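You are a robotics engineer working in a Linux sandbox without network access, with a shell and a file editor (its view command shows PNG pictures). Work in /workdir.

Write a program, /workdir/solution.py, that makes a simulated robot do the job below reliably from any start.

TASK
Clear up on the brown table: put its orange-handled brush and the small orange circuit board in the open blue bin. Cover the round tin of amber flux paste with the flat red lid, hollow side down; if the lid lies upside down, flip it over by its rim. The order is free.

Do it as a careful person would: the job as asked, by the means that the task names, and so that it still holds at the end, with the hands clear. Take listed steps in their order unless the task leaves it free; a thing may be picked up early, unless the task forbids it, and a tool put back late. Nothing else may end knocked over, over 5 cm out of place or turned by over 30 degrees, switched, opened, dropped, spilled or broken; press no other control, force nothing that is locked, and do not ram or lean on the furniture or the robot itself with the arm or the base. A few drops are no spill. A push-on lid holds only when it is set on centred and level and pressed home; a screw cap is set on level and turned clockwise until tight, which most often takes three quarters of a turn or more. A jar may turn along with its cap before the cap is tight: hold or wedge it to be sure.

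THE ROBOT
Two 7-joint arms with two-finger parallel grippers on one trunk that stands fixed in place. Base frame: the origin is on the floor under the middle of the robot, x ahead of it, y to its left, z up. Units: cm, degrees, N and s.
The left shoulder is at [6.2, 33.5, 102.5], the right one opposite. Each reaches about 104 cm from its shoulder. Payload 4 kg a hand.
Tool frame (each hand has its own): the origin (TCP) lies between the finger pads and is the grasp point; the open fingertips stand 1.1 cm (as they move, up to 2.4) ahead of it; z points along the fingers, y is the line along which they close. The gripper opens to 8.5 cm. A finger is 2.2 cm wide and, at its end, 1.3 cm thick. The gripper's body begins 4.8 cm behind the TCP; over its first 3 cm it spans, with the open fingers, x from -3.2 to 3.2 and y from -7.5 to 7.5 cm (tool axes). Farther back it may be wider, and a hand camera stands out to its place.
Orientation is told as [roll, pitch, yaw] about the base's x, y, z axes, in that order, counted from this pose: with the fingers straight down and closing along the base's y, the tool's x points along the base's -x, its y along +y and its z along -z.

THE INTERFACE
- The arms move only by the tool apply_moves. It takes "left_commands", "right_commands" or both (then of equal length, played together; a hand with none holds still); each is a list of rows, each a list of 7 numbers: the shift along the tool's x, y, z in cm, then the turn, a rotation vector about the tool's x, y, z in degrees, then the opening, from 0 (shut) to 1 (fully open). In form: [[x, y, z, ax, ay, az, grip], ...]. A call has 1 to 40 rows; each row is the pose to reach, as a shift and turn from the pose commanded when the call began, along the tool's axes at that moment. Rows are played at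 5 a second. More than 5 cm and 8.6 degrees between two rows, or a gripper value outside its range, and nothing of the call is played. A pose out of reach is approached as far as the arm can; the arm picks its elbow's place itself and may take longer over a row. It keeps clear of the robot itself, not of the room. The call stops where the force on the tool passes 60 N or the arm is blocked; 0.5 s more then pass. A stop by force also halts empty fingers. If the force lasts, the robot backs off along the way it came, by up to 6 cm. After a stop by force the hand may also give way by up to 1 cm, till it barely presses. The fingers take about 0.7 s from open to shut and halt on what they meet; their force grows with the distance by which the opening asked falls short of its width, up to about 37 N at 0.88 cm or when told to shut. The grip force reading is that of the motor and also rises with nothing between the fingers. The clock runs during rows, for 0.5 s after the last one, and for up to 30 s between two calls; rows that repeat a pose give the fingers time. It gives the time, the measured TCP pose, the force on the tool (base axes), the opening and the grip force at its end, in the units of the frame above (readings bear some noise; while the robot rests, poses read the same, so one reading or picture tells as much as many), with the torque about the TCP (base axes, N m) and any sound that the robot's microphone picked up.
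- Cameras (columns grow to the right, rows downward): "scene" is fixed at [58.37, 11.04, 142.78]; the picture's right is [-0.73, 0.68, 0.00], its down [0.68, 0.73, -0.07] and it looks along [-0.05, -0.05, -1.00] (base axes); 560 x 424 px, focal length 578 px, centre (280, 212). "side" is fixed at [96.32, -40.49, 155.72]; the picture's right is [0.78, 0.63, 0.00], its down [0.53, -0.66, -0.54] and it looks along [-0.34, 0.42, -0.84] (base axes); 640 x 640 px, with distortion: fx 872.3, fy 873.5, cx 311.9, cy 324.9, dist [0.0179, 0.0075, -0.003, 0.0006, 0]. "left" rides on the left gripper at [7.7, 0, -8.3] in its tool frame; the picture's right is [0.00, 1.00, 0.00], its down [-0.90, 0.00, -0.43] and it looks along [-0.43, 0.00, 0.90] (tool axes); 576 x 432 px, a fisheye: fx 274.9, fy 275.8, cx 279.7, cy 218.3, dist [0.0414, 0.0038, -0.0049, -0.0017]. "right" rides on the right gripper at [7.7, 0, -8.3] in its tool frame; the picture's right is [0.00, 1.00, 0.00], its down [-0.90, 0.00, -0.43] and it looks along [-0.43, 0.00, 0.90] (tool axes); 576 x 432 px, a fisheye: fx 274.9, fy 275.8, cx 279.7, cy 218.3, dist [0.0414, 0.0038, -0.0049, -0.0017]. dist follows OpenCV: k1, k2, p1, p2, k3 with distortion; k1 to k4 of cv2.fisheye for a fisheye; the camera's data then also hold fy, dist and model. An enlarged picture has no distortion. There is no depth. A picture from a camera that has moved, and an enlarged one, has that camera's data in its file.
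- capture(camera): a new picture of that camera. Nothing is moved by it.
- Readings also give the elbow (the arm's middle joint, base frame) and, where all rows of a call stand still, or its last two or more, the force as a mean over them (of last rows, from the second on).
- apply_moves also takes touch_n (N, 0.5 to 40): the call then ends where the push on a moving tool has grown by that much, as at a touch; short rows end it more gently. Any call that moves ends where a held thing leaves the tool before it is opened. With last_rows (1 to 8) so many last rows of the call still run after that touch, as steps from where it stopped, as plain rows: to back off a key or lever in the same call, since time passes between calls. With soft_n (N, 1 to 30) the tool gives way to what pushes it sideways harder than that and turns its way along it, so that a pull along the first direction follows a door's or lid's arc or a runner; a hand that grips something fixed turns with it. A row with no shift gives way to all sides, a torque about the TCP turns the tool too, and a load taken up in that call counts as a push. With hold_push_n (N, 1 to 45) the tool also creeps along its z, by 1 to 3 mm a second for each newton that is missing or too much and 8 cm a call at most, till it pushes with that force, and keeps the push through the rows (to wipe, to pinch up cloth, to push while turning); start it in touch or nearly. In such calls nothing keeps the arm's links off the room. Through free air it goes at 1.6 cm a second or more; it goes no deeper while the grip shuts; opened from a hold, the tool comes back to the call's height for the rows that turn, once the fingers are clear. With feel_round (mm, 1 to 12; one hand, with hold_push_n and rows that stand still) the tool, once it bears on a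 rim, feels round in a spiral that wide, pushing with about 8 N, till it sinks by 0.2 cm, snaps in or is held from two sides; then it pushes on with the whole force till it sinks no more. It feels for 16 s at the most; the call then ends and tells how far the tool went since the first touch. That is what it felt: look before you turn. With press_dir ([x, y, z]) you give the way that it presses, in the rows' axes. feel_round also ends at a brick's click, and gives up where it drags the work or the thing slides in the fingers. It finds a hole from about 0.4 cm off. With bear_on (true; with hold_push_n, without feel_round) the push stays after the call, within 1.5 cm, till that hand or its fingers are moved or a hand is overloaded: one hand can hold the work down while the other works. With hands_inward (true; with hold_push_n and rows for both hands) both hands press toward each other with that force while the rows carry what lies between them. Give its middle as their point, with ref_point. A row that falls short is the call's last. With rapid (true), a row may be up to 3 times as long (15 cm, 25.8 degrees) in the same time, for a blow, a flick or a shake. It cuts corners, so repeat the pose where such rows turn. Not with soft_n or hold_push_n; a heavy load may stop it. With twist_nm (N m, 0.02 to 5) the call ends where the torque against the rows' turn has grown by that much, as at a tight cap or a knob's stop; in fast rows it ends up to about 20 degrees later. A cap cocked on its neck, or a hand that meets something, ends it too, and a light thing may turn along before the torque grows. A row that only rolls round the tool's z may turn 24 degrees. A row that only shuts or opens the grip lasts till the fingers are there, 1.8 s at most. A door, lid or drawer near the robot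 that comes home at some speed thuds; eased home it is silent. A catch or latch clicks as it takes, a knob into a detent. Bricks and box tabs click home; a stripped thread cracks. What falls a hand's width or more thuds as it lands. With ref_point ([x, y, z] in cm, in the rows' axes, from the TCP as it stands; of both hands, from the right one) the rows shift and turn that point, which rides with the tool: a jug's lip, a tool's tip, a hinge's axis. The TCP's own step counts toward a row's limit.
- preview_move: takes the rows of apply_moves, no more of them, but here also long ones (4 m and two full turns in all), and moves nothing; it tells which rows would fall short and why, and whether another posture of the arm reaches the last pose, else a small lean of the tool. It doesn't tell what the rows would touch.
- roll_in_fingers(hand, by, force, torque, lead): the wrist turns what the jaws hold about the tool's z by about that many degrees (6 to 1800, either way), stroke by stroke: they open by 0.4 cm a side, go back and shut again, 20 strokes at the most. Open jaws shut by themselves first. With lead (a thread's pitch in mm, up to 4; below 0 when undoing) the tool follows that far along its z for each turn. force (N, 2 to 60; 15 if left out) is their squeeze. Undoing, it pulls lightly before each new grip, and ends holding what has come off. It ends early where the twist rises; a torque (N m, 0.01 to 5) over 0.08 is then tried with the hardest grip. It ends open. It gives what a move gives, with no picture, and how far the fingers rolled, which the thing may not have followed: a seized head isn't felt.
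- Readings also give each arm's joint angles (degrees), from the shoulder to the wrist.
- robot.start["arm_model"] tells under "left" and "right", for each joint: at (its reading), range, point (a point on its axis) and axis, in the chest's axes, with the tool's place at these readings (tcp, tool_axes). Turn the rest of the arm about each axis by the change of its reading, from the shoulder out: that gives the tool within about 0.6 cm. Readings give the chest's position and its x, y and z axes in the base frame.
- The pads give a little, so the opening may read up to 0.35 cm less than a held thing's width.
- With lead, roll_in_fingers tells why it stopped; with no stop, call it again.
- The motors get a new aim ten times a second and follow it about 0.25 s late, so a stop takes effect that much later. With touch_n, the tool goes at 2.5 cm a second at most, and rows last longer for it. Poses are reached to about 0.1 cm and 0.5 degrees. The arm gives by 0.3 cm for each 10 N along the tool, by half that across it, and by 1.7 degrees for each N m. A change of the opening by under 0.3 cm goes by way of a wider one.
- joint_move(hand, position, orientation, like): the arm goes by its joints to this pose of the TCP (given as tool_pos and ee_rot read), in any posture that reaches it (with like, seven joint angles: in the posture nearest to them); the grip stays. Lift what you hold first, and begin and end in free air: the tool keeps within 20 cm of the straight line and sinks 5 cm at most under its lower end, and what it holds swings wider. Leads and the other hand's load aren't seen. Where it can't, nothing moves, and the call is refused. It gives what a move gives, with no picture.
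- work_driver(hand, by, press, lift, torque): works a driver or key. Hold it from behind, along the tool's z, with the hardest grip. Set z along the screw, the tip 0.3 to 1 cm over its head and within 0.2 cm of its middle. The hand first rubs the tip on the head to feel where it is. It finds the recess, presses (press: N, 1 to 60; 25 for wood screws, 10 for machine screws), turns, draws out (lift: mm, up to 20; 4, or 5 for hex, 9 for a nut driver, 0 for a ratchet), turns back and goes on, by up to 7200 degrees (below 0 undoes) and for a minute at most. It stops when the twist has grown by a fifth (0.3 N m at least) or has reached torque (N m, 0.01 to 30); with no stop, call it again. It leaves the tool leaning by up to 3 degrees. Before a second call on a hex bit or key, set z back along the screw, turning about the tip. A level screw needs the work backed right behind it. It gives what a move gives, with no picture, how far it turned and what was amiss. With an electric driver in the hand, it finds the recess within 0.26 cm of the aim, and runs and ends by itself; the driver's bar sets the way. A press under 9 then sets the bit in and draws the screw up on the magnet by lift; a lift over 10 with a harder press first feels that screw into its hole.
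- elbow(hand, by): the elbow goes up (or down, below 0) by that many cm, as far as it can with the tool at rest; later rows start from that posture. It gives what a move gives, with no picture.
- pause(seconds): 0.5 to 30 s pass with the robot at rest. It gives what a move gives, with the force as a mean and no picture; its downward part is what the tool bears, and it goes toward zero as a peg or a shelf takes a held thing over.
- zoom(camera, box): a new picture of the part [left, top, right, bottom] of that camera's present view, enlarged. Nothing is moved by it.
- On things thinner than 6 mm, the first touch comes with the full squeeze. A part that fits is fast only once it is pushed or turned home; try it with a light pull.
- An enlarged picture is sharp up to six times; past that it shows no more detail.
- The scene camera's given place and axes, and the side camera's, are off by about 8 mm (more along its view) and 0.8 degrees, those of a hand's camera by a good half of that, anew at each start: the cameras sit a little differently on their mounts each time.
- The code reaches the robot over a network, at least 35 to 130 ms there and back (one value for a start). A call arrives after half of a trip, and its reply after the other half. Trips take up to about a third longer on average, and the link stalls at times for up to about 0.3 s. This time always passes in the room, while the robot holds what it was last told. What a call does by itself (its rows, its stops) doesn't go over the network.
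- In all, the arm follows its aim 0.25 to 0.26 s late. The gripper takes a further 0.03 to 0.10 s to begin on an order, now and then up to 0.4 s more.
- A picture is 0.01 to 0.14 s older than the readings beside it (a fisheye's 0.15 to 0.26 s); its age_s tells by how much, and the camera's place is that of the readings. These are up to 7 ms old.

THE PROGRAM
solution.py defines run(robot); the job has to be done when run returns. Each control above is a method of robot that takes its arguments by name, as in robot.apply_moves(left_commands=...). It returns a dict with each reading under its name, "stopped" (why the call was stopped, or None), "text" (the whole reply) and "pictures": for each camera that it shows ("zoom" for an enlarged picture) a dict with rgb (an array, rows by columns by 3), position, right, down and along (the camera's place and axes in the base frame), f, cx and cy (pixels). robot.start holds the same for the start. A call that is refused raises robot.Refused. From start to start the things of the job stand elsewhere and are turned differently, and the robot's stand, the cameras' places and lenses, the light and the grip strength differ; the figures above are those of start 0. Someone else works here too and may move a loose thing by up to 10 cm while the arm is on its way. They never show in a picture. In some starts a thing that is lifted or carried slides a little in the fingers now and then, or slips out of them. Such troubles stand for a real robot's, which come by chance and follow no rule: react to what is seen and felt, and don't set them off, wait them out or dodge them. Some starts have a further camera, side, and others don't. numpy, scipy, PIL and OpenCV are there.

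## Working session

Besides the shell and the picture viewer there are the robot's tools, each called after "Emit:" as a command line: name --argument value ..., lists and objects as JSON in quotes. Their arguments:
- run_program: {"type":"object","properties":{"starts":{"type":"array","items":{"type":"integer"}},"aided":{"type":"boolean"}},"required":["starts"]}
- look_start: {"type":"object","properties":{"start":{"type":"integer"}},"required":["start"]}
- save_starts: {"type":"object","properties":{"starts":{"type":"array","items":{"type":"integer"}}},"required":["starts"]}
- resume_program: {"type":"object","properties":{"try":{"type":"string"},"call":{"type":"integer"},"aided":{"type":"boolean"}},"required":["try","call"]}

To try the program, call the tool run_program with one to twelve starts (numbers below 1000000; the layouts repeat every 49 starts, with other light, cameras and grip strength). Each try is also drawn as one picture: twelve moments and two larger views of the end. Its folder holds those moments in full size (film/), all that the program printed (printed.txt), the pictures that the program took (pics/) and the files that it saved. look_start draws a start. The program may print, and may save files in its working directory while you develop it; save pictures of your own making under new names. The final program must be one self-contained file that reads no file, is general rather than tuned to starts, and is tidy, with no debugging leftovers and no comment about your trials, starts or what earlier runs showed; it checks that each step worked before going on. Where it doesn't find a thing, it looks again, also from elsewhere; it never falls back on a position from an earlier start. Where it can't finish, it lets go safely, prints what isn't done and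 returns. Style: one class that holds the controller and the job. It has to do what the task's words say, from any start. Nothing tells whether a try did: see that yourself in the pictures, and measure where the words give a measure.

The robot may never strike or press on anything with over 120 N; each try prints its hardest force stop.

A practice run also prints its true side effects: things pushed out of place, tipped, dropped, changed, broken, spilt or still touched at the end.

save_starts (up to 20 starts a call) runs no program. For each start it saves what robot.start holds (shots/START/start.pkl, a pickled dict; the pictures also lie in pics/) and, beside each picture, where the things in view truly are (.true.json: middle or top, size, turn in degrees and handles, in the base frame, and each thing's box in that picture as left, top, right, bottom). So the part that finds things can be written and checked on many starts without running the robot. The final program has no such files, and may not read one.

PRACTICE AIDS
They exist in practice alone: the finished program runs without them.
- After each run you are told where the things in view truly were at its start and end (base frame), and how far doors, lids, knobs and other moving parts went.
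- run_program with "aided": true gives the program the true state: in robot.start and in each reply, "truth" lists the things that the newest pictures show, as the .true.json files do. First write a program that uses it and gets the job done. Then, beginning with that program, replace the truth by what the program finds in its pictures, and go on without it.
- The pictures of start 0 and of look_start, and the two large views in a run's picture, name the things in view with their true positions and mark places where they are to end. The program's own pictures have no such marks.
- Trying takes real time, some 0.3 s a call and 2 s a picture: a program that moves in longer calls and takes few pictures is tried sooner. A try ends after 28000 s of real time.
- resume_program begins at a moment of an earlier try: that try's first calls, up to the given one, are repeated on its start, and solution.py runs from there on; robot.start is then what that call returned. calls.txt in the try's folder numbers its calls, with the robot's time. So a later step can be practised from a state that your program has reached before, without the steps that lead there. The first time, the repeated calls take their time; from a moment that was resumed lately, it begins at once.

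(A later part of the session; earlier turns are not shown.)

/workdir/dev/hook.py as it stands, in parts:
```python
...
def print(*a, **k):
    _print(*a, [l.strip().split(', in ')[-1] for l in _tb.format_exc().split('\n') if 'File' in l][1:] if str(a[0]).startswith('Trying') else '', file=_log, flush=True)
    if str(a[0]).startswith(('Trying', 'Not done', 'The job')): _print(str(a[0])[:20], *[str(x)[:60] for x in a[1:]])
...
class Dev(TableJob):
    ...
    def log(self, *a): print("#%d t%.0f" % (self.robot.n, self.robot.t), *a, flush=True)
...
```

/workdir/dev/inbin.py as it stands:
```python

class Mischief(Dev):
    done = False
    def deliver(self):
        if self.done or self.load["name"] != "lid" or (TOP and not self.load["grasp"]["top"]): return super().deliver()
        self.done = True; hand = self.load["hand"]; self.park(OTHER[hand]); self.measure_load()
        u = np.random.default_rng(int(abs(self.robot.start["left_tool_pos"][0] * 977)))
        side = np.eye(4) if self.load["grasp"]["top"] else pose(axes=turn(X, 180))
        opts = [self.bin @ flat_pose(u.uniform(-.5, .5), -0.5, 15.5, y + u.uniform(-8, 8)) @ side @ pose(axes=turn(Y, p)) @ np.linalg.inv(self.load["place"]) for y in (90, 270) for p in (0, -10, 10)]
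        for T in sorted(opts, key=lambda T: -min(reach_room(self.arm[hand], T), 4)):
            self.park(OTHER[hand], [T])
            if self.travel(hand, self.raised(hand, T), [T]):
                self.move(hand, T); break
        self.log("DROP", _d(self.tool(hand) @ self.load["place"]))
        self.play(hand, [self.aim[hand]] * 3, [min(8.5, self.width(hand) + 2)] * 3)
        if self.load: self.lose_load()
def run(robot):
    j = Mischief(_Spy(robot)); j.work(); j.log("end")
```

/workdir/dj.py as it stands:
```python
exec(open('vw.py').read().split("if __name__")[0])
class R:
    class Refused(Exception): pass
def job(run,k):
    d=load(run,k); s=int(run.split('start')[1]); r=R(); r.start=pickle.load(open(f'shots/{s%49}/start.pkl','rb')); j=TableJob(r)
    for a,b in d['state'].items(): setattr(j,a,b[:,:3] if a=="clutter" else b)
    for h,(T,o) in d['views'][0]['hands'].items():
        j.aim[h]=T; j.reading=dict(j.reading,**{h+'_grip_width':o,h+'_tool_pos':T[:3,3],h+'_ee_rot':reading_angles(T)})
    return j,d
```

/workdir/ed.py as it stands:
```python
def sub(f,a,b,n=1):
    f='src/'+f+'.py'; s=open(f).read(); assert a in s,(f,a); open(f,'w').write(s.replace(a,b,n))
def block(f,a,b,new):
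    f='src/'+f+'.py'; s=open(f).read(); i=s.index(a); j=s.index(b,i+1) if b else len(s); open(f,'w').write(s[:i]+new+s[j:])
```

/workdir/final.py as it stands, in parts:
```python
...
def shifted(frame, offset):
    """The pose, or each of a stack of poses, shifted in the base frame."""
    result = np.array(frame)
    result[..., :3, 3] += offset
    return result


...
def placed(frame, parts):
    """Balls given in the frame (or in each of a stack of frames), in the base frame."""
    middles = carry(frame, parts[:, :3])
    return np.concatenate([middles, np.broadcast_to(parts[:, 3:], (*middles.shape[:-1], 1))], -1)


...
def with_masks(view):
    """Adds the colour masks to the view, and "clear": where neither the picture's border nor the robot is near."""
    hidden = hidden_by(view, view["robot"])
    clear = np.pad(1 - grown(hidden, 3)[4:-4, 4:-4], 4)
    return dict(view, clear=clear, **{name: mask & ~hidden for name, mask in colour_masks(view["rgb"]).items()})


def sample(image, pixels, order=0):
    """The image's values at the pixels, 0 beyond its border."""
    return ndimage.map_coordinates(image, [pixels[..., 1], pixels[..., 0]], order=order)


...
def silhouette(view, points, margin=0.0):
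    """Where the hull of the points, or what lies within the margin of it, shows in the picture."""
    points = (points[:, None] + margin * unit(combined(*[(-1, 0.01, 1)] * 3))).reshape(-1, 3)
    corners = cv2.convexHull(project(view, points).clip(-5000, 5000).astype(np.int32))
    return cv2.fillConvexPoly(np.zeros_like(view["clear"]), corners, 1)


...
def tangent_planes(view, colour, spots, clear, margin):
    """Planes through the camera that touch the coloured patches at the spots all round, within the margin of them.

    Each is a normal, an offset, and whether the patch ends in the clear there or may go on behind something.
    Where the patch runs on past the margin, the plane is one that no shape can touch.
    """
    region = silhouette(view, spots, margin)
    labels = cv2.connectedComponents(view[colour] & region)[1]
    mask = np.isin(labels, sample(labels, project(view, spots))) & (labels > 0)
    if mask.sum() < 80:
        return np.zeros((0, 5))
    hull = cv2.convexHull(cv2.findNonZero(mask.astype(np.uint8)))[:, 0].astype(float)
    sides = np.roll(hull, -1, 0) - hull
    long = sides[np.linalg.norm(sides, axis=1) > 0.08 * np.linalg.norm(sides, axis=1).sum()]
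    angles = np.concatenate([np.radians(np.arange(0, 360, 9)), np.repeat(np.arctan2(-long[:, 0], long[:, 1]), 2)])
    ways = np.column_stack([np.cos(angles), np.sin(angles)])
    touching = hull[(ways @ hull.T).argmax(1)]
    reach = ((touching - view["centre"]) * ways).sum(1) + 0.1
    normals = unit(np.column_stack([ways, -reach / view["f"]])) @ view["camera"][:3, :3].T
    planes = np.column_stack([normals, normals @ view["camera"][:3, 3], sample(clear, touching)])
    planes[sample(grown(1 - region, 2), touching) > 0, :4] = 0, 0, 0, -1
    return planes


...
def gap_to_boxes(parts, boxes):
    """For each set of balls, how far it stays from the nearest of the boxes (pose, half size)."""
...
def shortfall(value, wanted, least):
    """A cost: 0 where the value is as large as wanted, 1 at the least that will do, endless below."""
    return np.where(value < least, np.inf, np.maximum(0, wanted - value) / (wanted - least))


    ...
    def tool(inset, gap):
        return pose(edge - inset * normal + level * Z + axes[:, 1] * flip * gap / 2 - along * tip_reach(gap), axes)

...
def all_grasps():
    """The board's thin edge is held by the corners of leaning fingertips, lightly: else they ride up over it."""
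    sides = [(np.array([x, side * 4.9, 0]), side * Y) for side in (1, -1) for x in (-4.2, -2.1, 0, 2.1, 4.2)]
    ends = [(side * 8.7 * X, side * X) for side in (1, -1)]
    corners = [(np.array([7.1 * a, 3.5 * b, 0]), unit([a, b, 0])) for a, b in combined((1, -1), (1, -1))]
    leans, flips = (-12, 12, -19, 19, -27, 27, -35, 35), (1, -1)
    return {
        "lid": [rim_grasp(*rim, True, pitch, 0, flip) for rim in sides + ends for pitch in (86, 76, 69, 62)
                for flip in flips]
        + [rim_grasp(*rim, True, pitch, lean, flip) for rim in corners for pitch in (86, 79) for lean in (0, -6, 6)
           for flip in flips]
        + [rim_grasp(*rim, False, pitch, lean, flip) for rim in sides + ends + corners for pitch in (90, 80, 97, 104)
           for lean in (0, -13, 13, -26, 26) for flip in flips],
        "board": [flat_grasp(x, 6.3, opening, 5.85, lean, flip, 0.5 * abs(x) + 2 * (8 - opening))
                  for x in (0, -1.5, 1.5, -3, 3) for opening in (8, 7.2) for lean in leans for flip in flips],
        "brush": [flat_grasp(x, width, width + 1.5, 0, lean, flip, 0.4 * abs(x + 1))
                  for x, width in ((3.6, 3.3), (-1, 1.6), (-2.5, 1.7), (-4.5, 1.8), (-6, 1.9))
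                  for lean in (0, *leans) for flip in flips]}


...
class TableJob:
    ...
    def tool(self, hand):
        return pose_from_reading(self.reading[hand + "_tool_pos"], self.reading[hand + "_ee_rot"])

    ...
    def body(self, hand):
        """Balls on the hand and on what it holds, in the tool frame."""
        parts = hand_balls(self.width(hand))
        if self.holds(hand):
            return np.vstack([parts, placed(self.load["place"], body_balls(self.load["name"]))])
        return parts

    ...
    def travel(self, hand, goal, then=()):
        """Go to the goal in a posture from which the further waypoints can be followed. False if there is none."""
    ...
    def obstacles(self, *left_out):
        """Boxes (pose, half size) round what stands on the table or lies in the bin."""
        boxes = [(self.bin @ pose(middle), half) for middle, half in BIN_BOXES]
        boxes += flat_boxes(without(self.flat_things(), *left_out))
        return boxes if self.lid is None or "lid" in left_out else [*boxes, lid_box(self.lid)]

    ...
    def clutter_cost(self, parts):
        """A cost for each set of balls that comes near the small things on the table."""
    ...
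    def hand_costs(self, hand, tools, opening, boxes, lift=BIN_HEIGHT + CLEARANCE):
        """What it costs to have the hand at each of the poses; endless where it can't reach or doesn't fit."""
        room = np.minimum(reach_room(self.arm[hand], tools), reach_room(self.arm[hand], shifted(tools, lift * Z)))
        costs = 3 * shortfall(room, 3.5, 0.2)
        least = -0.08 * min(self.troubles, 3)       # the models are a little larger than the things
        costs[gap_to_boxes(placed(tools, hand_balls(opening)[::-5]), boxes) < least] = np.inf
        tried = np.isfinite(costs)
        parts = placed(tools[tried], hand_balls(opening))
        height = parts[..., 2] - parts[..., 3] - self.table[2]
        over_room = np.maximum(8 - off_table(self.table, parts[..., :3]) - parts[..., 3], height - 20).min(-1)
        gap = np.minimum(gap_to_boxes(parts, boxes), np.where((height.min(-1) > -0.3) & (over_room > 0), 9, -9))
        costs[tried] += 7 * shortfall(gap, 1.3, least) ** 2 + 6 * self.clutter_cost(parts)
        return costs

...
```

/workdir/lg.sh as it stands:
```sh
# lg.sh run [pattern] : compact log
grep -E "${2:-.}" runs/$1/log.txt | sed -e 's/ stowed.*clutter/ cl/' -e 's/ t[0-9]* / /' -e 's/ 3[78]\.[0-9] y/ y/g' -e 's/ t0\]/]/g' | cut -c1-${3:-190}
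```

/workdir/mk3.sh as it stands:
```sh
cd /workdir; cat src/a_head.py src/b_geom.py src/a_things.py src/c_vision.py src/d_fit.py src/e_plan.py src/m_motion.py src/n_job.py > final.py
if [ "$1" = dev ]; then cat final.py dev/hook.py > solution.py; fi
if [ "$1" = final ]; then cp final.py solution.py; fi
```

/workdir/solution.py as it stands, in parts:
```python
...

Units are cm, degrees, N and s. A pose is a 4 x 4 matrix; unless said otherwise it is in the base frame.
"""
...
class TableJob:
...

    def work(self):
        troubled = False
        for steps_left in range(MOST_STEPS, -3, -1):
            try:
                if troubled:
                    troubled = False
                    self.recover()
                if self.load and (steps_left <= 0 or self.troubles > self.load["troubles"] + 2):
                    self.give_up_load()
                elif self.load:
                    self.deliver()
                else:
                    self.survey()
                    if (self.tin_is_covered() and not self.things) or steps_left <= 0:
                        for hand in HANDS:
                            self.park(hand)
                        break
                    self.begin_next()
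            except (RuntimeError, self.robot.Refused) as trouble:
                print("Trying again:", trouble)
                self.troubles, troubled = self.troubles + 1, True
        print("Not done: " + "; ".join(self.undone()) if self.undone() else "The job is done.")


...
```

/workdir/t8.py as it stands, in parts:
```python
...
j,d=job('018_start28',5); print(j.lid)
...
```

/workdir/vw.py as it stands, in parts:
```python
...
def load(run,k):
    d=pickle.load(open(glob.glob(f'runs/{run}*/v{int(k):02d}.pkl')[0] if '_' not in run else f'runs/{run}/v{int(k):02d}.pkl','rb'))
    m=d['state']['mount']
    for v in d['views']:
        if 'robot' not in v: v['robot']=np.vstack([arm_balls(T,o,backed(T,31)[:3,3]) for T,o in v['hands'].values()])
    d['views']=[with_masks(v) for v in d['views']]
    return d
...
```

View /workdir/v1.png

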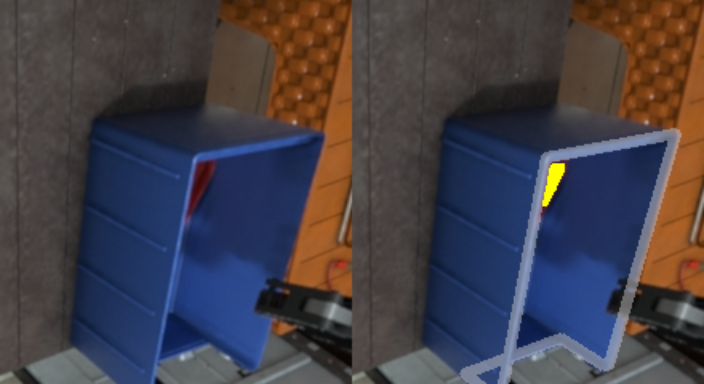

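```bash
cd /workdir && cp final.py final_old.py && cat > e10.py <<'EOF'
from ed import *
sub('d_fit','''    planes = np.column_stack([normals, normals @ view["camera"][:3, 3], sample(clear, touching)])
''','''    sliver = mask.sum() < 0.15 * silhouette(view, spots).sum()
    planes = np.column_stack([normals, normals @ view["camera"][:3, 3], sample(clear, touching) * (not sliver)])
''')
sub('e_plan','for lean in (0, -13, 13, -26, 26) for flip','for lean in (0, -7, 7, -13, 13, -20, 20, -26, 26) for flip')
EOF
python3 e10.py; sh mk3.sh x; cat > t33.py <<'EOF'
exec(open('dj.py').read())
import re,glob
old={}; exec(open('final_old.py').read(),old)
def err(P,t): return (9,99) if P is None else (np.linalg.norm(P[:3,3]-t['centre']),abs(np.degrees(np.arccos(P[2,2].clip(-1,1)))-t['tilt']))
E=[]
for f in sorted(sum([glob.glob(f'runs/{p}/log.txt') for p in sys.argv[1:]],[])):
    run=f.split('/')[1]; s=open(f).read(); mount=load(run,4)['state']['mount']
    for m in list(re.finditer(r'(survey|load|fetch lid.*\n(?:.*no travel.*\n)*.*glance) v(\d+)',s))[:9]:
        k=int(m[2]); j,d=job(run,k); t=d['truth'].get('lid'); v=d['views']
        if m[1]=='survey':
            if k==3: v=[with_masks(dict(x,camera=x['nominal']@mount[x['hand']])) for q in (1,2,3) for x in load(run,q)['views']]; j,_=job(run,4)
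            else: v=load(run,k-1)['views']+v
            if t['centre'][2]<41 and np.hypot(*(np.array(t['centre'][:2])-j.bin[:2,3]))>11: continue
            r=[F['find_lid'](v,j.table,F['find_bin'](v,j.table),None) for F in (old,globals())]
        else:
            if m[1]=='load': g=j.tool(j.load['hand'])@j.load['place']
            else: g=j.lid
            r=[F['track_lid'](v,g,j.bin) for F in (old,globals())]
        a,b=err(r[0],t),err(r[1],t); E.append((*a,*b))
        if abs(a[0]-b[0])>0.15 or abs(a[1]-b[1])>2: print(run,m[1][:6],k,np.round(a,2),np.round(b,2),flush=True)
print(len(E),np.median(E,0).round(2))
EOF
python3 t33.py '033_*' '036_*' '028_*' > o1.txt 2>&1 & python3 t33.py '035_*' '034_*' '029_*' > o2.txt 2>&1; wait; cat o1.txt o2.txt
```

```text
036_start3 survey 9 [0.2 0.5] [0.35 3.18]
036_start31 fetch  4 [ 9 99] [0.42 3.68]
113 [0.19 0.71 0.19 0.73]
035_start276 fetch  4 [ 9 99] [0.29 3.54]
118 [0.19 0.59 0.19 0.6 ]
```

```bash
cd /workdir && python3 - <<'EOF'
from ed import *
sub('n_job','least = -0.08 * min(self.troubles, 3)       # the models','least = -0.01 - 0.08 * min(self.troubles, 3)        # the models')
sub('n_job','''        costs[tried] += 7 * shortfall(gap, 1.3, least) ** 2 + 6 * self.clutter_cost(parts)
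''','''        costs[tried] += (7 * shortfall(np.maximum(gap, 0), 1.3, 0) ** 2 + 8 * shortfall(gap, 0, least)
                         + 6 * self.clutter_cost(parts))
''')
EOF
sh mk3.sh x; cat > t34.py <<'EOF'
exec(open('dj.py').read())
j,d=job('036_start11',26); h=j.load['hand']; j2,_=job('036_start11',25); T=j2.tool(h); B=j.body(h)
for dz in range(0,16,1):
    P=placed(shifted(T,[0,0,43.1-T[2,3]+dz]),B); g=gap_to_boxes(P[:,None],j.obstacles('brush')[:7]); print(dz,round(g.min(),2),B[g.argmin()].round(1),end='; ')
EOF
python3 t34.py; grep -n "#20[4-9]" runs/036_start11/log.txt | cut -c1-200; sed -n 203,208p runs/036_start11/calls.txt | cut -c1-200
```

```text
0 1.36 [ 0.6  3.4 -2.8  1. ]; 1 1.36 [ 0.6  3.4 -2.8  1. ]; 2 1.36 [ 0.6  3.4 -2.8  1. ]; 3 1.36 [ 0.6  3.4 -2.8  1. ]; 4 1.36 [ 0.6  3.4 -2.8  1. ]; 5 1.37 [ 0.6  3.4 -2.8  1. ]; 6 1.66 [ 0.6  3.4 -2.8  1. ]; 7 2.24 [ 0.6  3.4 -2.8  1. ]; 8 2.19 [-9.2  1.1  5.6  0.6]; 9 1.97 [-9.2  1.1  5.6  0.6]; 10 1.97 [-9.2  1.1  5.6  0.6]; 11 1.97 [-9.2  1.1  5.6  0.6]; 12 2.21 [-9.2  1.1  5.6  0.6]; 13 2.74 [-9.2  1.1  5.6  0.6]; 14 3.46 [-9.2  1.1  5.6  0.6]; 15 4.28 [-9.2 -1.2  5.6  0.6]; 45:#204 t357 glance v25 bi li bo 
46:#204 t357 lower brush [54.0 16.8 39.7 y22 t10] tool [51.4 15.8 43.1 y-158 t171] 
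203 357.0 s zoom
204 357.2 s zoom
205 358.5 s apply_moves
206 363.4 s apply_moves
207 366.2 s apply_moves
208 366.9 s preview_move
```

```bash
cd /workdir && sh mk3.sh dev; (cat dev/inbin.py; echo 'TOP = False') >> solution.py; python3 -c "import solution"
```

```text
(no output)
```

Emit:
run_program --starts '[3,18,31,24,0,13]' --aided true

```text
start 3: the program ran to its end; ended at 334 s after 187 calls; force stops 0; side effects: none; picture: runs/037_start3/film.png
truly, at the start (base frame, cm): flat brush middle [54.1, 2.7, 38.5], turned 16.0 degrees; parts bin middle [67.1, 21.4, 44.2], turned 81.0 degrees; audio board middle [59.1, -7.6, 38.7], turned -99.0 degrees; lid middle [63.5, 18.5, 46.5], turned -99.0 degrees; tin of flux paste middle [69.5, -2.6, 38.8], turned 84.0 degrees; piece of sleeving middle [49.7, -5.4, 38.3]; brass lug middle [54.5, -1.2, 38.1], turned -89.0 degrees; screw middle [47.2, 2.6, 38.3], turned -170.0 degrees; fan rotor middle [61.3, -38.0, 39.4], turned to -0.0 degrees (shut 0.0, open 360.0)
truly, at the end (base frame, cm): flat brush middle [67.2, 22.7, 38.9], turned -22.0 degrees; parts bin middle [67.1, 21.4, 44.2], turned 81.0 degrees; audio board middle [69.8, 20.8, 40.2], turned -130.0 degrees; lid middle [70.0, -2.1, 39.8], turned 150.0 degrees; tin of flux paste middle [69.5, -2.6, 38.8], turned 84.0 degrees; piece of sleeving middle [49.7, -5.4, 38.3]; fan rotor middle [61.3, -38.0, 39.4], turned to -0.0 degrees (shut 0.0, open 360.0); brass lug middle [54.5, -1.2, 38.1], turned -89.0 degrees
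truly, parts that move: fan rotor turns from 0 (shut) to 360 (open) degrees: -0 at the start, -0 to -0 on the way, -0 at the end; fan head turns from 0 (shut) to 25 (open) degrees: -0 at the start, -0 to -0 on the way, -0 at the end; small pliers handle turns from 0 (shut) to 30 (open) degrees: 0 at the start, 0 to 0 on the way, 0 at the end
Trying again: the lid has left the fingers
The job is done.

start 18: the program ran to its end; ended at 353 s after 198 calls; force stops 0; side effects: none; picture: runs/037_start18/film.png
truly, at the start (base frame, cm): flat brush middle [49.1, -7.3, 38.5], turned 16.0 degrees; parts bin middle [61.5, 5.9, 44.2], turned 89.0 degrees; audio board middle [55.1, -12.5, 38.7], turned -89.0 degrees; lid middle [60.0, 6.8, 45.6], turned -90.0 degrees; tin of flux paste middle [67.1, -19.3, 38.8], turned -5.0 degrees
truly, at the end (base frame, cm): flat brush middle [63.1, 7.0, 38.9], turned 14.0 degrees; parts bin middle [61.5, 5.9, 44.2], turned 89.0 degrees; audio board middle [58.5, 5.9, 40.0], turned -47.0 degrees; lid middle [67.2, -19.2, 39.6], turned -102.0 degrees; tin of flux paste middle [67.1, -19.3, 38.8], turned -5.0 degrees; piece of sleeving middle [44.7, -15.4, 38.3]; brass lug middle [49.2, -11.3, 38.1], turned -89.0 degrees; screw middle [42.2, -7.4, 38.3], turned -170.0 degrees
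truly, parts that move: fan rotor turns from 0 (shut) to 360 (open) degrees: -0 at the start, -0 to -0 on the way, -0 at the end; fan head turns from 0 (shut) to 25 (open) degrees: -0 at the start, -0 to -0 on the way, -0 at the end
Trying again: the lid has left the fingers
The job is done.

start 31: the program ran to its end; ended at 377 s after 226 calls; force stops 0; side effects: none; picture: runs/037_start31/film.png
truly, at the start (base frame, cm): flat brush middle [54.1, -2.3, 38.5], turned 16.0 degrees; parts bin middle [70.0, 17.9, 44.2], turned 87.0 degrees; audio board middle [60.1, -7.5, 38.7], turned -89.0 degrees; lid middle [67.7, 18.0, 39.2], turned 149.0 degrees; tin of flux paste middle [73.5, -4.1, 38.8], turned 93.0 degrees; piece of sleeving middle [49.7, -10.4, 38.3]; brass lug middle [54.5, -6.2, 38.1], turned -89.0 degrees
truly, at the end (base frame, cm): flat brush middle [69.9, 18.4, 38.9], turned 11.0 degrees; parts bin middle [70.0, 17.5, 44.2], turned 87.0 degrees; audio board middle [70.1, 17.4, 40.1], turned -63.0 degrees; lid middle [73.3, -4.1, 39.8], turned -108.0 degrees; tin of flux paste middle [73.5, -4.1, 38.8], turned 93.0 degrees; piece of sleeving middle [49.7, -10.4, 38.3]; brass lug middle [54.5, -6.2, 38.1], turned -89.0 degrees; screw middle [47.2, -2.4, 38.3], turned -170.0 degrees
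truly, parts that move: fan rotor turns from 0 (shut) to 360 (open) degrees: -0 at the start, -0 to -0 on the way, -0 at the end; small pliers handle turns from 0 (shut) to 30 (open) degrees: 0 at the start, 0 to 0 on the way, 0 at the end; fan head turns from 0 (shut) to 25 (open) degrees: -0 at the start, -0 to -0 on the way, -0 at the end
Trying again: the lid has left the fingers
Trying again: the right hand did not arrive (None)
The job is done.

start 24: the program ran to its end; ended at 336 s after 200 calls; force stops 0; side effects: none; picture: runs/037_start24/film.png
truly, at the start (base frame, cm): flat brush middle [49.1, -2.3, 38.5], turned 16.0 degrees; parts bin middle [55.4, 18.9, 44.2], turned 93.0 degrees; audio board middle [56.5, -12.8, 38.7], turned -85.0 degrees; lid middle [60.2, 19.7, 44.9], turned 93.0 degrees; tin of flux paste middle [67.8, -1.5, 38.8], turned -69.0 degrees; piece of sleeving middle [44.7, -10.4, 38.3]; brass lug middle [49.5, -6.2, 38.1], turned -89.0 degrees; screw middle [42.2, -2.4, 38.3], turned -170.0 degrees; fan rotor middle [56.3, -43.0, 39.4], turned to -0.0 degrees (shut 0.0, open 360.0)
truly, at the end (base frame, cm): flat brush middle [55.3, 18.9, 38.9], turned 19.0 degrees; parts bin middle [55.4, 19.1, 44.2], turned 93.0 degrees; audio board middle [57.0, 19.8, 40.2], turned -57.0 degrees; lid middle [68.0, -1.5, 39.8], turned 78.0 degrees; tin of flux paste middle [67.8, -1.5, 38.8], turned -69.0 degrees; piece of sleeving middle [44.7, -10.4, 38.3]; brass lug middle [49.5, -6.2, 38.1], turned -89.0 degrees; fan rotor middle [56.3, -43.0, 39.4], turned to -0.0 degrees (shut 0.0, open 360.0); screw middle [42.2, -2.4, 38.3], turned -170.0 degrees
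truly, parts that move: fan rotor turns from 0 (shut) to 360 (open) degrees: -0 at the start, -0 to -0 on the way, -0 at the end; small pliers handle turns from 0 (shut) to 30 (open) degrees: 0 at the start, 0 to 0 on the way, 0 at the end; fan head turns from 0 (shut) to 25 (open) degrees: -0 at the start, -0 to -0 on the way, -0 at the end
Trying again: the lid has left the fingers
The job is done.

start 0: the program ran to its end; ended at 387 s after 205 calls; force stops 0; side effects: none; picture: runs/037_start0/film.png
truly, at the start (base frame, cm): flat brush middle [49.1, 2.7, 38.5], turned 16.0 degrees; parts bin middle [66.4, 21.8, 44.2], turned -102.0 degrees; audio board middle [69.9, 6.4, 38.7], turned 82.0 degrees; lid middle [67.4, 21.6, 39.2], turned 12.0 degrees; tin of flux paste middle [68.7, -7.9, 38.8], turned 70.0 degrees; piece of sleeving middle [44.7, -5.4, 38.3]; brass lug middle [49.5, -1.2, 38.1], turned -89.0 degrees
truly, at the end (base frame, cm): flat brush middle [66.4, 21.9, 38.9], turned -11.0 degrees; parts bin middle [66.5, 22.1, 44.2], turned -101.0 degrees; audio board middle [63.7, 22.4, 40.1], turned 123.0 degrees; lid middle [68.7, -7.8, 39.8], turned 156.0 degrees; tin of flux paste middle [68.7, -7.9, 38.8], turned 70.0 degrees; fan rotor middle [56.3, -38.0, 39.4], turned to -0.0 degrees (shut 0.0, open 360.0); piece of sleeving middle [44.7, -5.4, 38.3]; brass lug middle [49.5, -1.2, 38.1], turned -89.0 degrees
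truly, parts that move: fan rotor turns from 0 (shut) to 360 (open) degrees: -0 at the start, -0 to -0 on the way, -0 at the end; fan head turns from 0 (shut) to 25 (open) degrees: -0 at the start, -0 to -0 on the way, -0 at the end; small pliers handle turns from 0 (shut) to 30 (open) degrees: 0 at the start, 0 to 0 on the way, 0 at the end
Trying again: the lid has left the fingers
The job is done.

start 13: the program ran to its end; ended at 342 s after 204 calls; force stops 0; side effects: none; picture: runs/037_start13/film.png
truly, at the start (base frame, cm): flat brush middle [49.1, -2.3, 38.5], turned 16.0 degrees; parts bin middle [52.0, 17.6, 44.2], turned -104.0 degrees; audio board middle [55.1, -7.5, 38.7], turned -89.0 degrees; lid middle [59.6, 12.2, 51.2], turned -93.0 degrees; tin of flux paste middle [70.0, -5.1, 38.8], turned -126.0 degrees; piece of sleeving middle [44.7, -10.4, 38.3]; brass lug middle [49.5, -6.2, 38.1], turned -89.0 degrees; screw middle [42.2, -2.4, 38.3], turned -170.0 degrees; fan rotor middle [56.3, -43.0, 39.4], turned to -0.0 degrees (shut 0.0, open 360.0)
truly, at the end (base frame, cm): flat brush middle [52.0, 17.6, 38.9], turned -14.0 degrees; parts bin middle [52.0, 17.6, 44.2], turned -104.0 degrees; audio board middle [53.3, 17.4, 40.2], turned -58.0 degrees; lid middle [70.3, -5.1, 39.8], turned 107.0 degrees; tin of flux paste middle [70.0, -5.1, 38.8], turned -126.0 degrees; piece of sleeving middle [44.7, -10.4, 38.3]; brass lug middle [49.2, -6.3, 38.1], turned -88.0 degrees; fan rotor middle [56.3, -43.0, 39.4], turned to -0.0 degrees (shut 0.0, open 360.0)
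truly, parts that move: fan rotor turns from 0 (shut) to 360 (open) degrees: -0 at the start, -0 to -0 on the way, -0 at the end; small pliers handle turns from 0 (shut) to 30 (open) degrees: 0 at the start, 0 to 0 on the way, 0 at the end; fan head turns from 0 (shut) to 25 (open) degrees: -0 at the start, -0 to -0 on the way, -0 at the end
Trying again: the lid has left the fingers
The job is done.
```

```bash
cd /workdir && cp -r src src_037; for s in 3 18 31 24 0 13; do echo == $s; sh lg.sh 037_start$s 'pinch|felt|drag |Trying|load v|DROP|short [0-9]' 330 | sed 's/ tool \[[^]]*\]//;s/drag lid.*/drag/;s/ deg .* w / w /' | cut -c1-150 | awk '/DROP/{p=1} p' | sed -n 3,$([ $s = 31 ] && echo 14 || echo 7)p | tr -s ' ' | tr '\n' ';'; echo; done
```

```text
== 3
#53 drag;#77 pinch left in thing [-6.89 3.29 2.84] [ 0.05 -0.05 -1. ] ;#81 felt [ 0. -0. -0.04] w 0.83 ;#86 load v11 True moved 0.30 cm 1.6 w 0.83 ;#94 load v13 True moved 0.17 cm 0.2 w 0.83 ;
== 18
#56 drag;#83 pinch right in thing [6.89 3.29 2.84] [-0.05 -0.05 -1. ] ;#87 felt [-0. -0. 0.09] w 0.84 ;#92 load v11 True moved 0.14 cm 0.5 w 0.84 ;#100 load v13 True moved 0.27 cm 1.1 w 0.84 ;
== 31
#60 pinch left in thing [-4.2 4.18 -2.44] [0. 0.24 0.97] ;#64 felt [0.01 0.05 0.23] w 0.44 ;#69 load v9 True moved 1.52 cm 19.3 w 0.38 ;#80 load v11 True moved 0.50 cm 5.3 w 0.32 ;#81 short 1.2 cm 1.5 deg [-52. 125.5 -80.4 96.6 70. 36.2 175.5] ['right hand out of reach, approached as far as the arm can: row 4 (row 4: join;Trying again: the right hand did not arrive (None) ['deliver', 'deliver', 'hand_over', 'hand_over', 'must_move', 'must_move'];#88 load v12 True moved 0.06 cm 0.6 w 0.32 ;#108 load v14 True moved 0.10 cm 0.9 w 0.32 ;#109 pinch right in thing [0. 5.3 2.21] [ 0. -0.47 -0.88] ;#113 felt [ 0. 0.36 -0.19] w 1.43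 ;#122 load v15 True moved 0.27 cm 6.8 w 1.43 ;#128 load v16 True moved 0.10 cm 2.2 w 1.43 ;
== 24
#61 pinch left in thing [-4.2 -4.18 -2.44] [ 0. -0.24 0.97] ;#65 felt [ 0.02 -0.06 0.27] w 0.40 ;#70 load v9 True moved 1.27 cm 11.9 w 0.29 ;#84 load v11 True moved 0.49 cm 3.3 w 0.29 ;#85 pinch right in thing [ 0. -5.3 2.21] [ 0. 0.47 -0.88] ;
== 0
#64 pinch left in thing [ 7.37 -2.62 -2.58] [-0.15 -0.33 0.93] ;#68 felt [-0.02 0.07 0.19] w 0.29 ;#73 load v9 True moved 1.20 cm 7.3 w 0.19 ;#94 load v11 True moved 0.29 cm 1.2 w 0.19 ;#95 pinch right in thing [8.76 0. 2.41] [-0.36 0. -0.93] ;
== 13
#67 pinch left in thing [-6.89 -3.29 2.84] [ 0.05 0.05 -1. ] ;#71 felt [-0.01 -0.01 0.15] w 0.81 ;#76 load v9 True moved 0.10 cm 1.0 w 0.81 ;#84 load v11 True moved 0.41 cm 0.6 w 0.81 ;#113 pinch left in thing [-3.28 0. 2.62] [ 0.33 0. -0.95] ;
```

```bash
cd /workdir && cat > e11.py <<'EOF'
from ed import *
sub('a_head','''Units are cm''','''The hand cameras first learn how they sit on their mounts and find the table. Each round then looks at everything
anew, chooses what to move and how, and carries that out with checks by sight, touch and the width of the grip. The
lid is always held by its rim; to turn it over, one hand stands it on edge and the other takes it from its top side.

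Units are cm''')
sub('n_job','except (RuntimeError, self.robot.Refused) as trouble:','except (RuntimeError, ValueError, cv2.error, self.robot.Refused) as trouble:')
sub('n_job','''    def work(self):
''','''    def work(self):
        """Look and act until nothing is left to do. The last few steps only serve to lay a load down and withdraw."""
''')
EOF
python3 e11.py; sh mk3.sh final; awk 'length>120{print FILENAME": "FNR": "length}' solution.py; wc -l solution.py; grep -n "dbg\|print\|open(" solution.py; python3 -c "import solution"; sed -n '/def note_released/,/def look_over_bin/p' solution.py; sed -n '/def all_grasps/,/^# ---/p' solution.py
```

```text
1711 solution.py
1705:                print("Trying again:", trouble)
1707:        print("Not done: " + "; ".join(self.undone()) if self.undone() else "The job is done.")
    def note_released(self, views):
        """See where the things that have left a hand lie: in the bin, flat on the table, or astray on something."""
        for name, expected in list(self.released.items()):
            if expected is not None and name not in self.things:
                if shows_face(name, bin_views(views, self.bin), self.bin @ expected) > -0.3:
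                    self.stowed[name] = self.released.pop(name)
                    continue
            others = without(self.flat_things(), name)
            own = [dict(view, clear=view["clear"] & ~box_shadows(view, others)) for view in views]
            place, score = find_astray(name, own, self.table, self.obstacles(name), self.chance)
            if name in self.things and score < face_matches(name, own, self.things[name][None])[0] + 0.15:
                del self.released[name]
            elif score > 0.35 and self.is_in_bin(place):
                self.things, self.released = without(self.things, name), without(self.released, name)
                self.stowed[name] = np.linalg.inv(self.bin) @ place
            elif score > GOOD_MATCH:
                self.things[name] = place @ pose(0.5 * Z)       # so that the fingers clear what it lies on
        self.stowed = without(self.stowed, *self.things)

    def survey(self):
        """Find everything anew, with empty hands. What is missed is looked for from other places too."""
        if self.calibrated:
            for hand in sorted(HANDS, key=lambda hand: self.aim[hand][2, 3]):
                self.park(hand)
            views = self.pictures(*[(hand, self.table, 32) for hand in HANDS])
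            views += self.look_over_bin()
        else:
            views = self.calibrate_cameras()
        for eye in ((-8, 14, 42), (6, -12, 42), (-16, -4, 34), None):
            self.bin = find_bin(views, self.table)
            self.lid = None if self.bin is None else find_lid(views, self.table, self.bin, self.known_lid)
            if self.lid is not None:
                self.note_things(views, whole=True)
                self.note_released(views)
                missing = {"board", "brush"} - {*self.things, *self.stowed}
                if eye is None or not (self.released or (missing and self.tin_is_covered())):
                    break
            if eye is None:
                raise RuntimeError("the bin or the lid is not found")
            hand = "left" if eye[1] > 0 else "right"
            self.park(OTHER[hand])
            target = next((self.things[name][:3, 3] for name in self.released if name in self.things), self.table)
            views = views[-5:] + self.look_from(hand, target, target + eye + self.chance.normal(0, 2, 3))
        self.views = views
        points = find_clutter(table_views(views, self.bin), self.table, self.things)
        shaded = gap_to_boxes(as_balls(points)[:, None], self.obstacles(*self.things)) < 1.3
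        self.clutter = points[~shaded]

    def look_over_bin(self):
def all_grasps():
    """The board's thin edge is held by the corners of leaning fingertips, lightly: else they ride up over it."""
    sides = [(np.array([x, side * 4.9, 0]), side * Y) for side in (1, -1) for x in (-4.2, -2.1, 0, 2.1, 4.2)]
    ends = [(side * 8.7 * X, side * X) for side in (1, -1)]
    corners = [(np.array([7.1 * a, 3.5 * b, 0]), unit([a, b, 0])) for a, b in combined((1, -1), (1, -1))]
    leans, flips = (-12, 12, -19, 19, -27, 27, -35, 35), (1, -1)
    return {
        "lid": [rim_grasp(*rim, True, pitch, 0, flip) for rim in sides + ends for pitch in (86, 76, 69, 62)
                for flip in flips]
        + [rim_grasp(*rim, True, pitch, lean, flip) for rim in corners for pitch in (86, 79) for lean in (0, -6, 6)
           for flip in flips]
        + [rim_grasp(*rim, False, pitch, lean, flip) for rim in sides + ends + corners for pitch in (90, 80, 97, 104)
           for lean in (0, -7, 7, -13, 13, -20, 20, -26, 26) for flip in flips],
        "board": [flat_grasp(x, 6.3, opening, 5.85, lean, flip, 0.5 * abs(x) + 2 * (8 - opening))
                  for x in (0, -1.5, 1.5, -3, 3) for opening in (8, 7.2) for lean in leans for flip in flips],
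        "brush": [flat_grasp(x, width, width + 1.5, 0, lean, flip, 0.4 * abs(x + 1))
                  for x, width in ((3.6, 3.3), (-1, 1.6), (-2.5, 1.7), (-4.5, 1.8), (-6, 1.9))
                  for lean in (0, *leans) for flip in flips]}


# ---------------------------------------------------------------- the controller and the job
```

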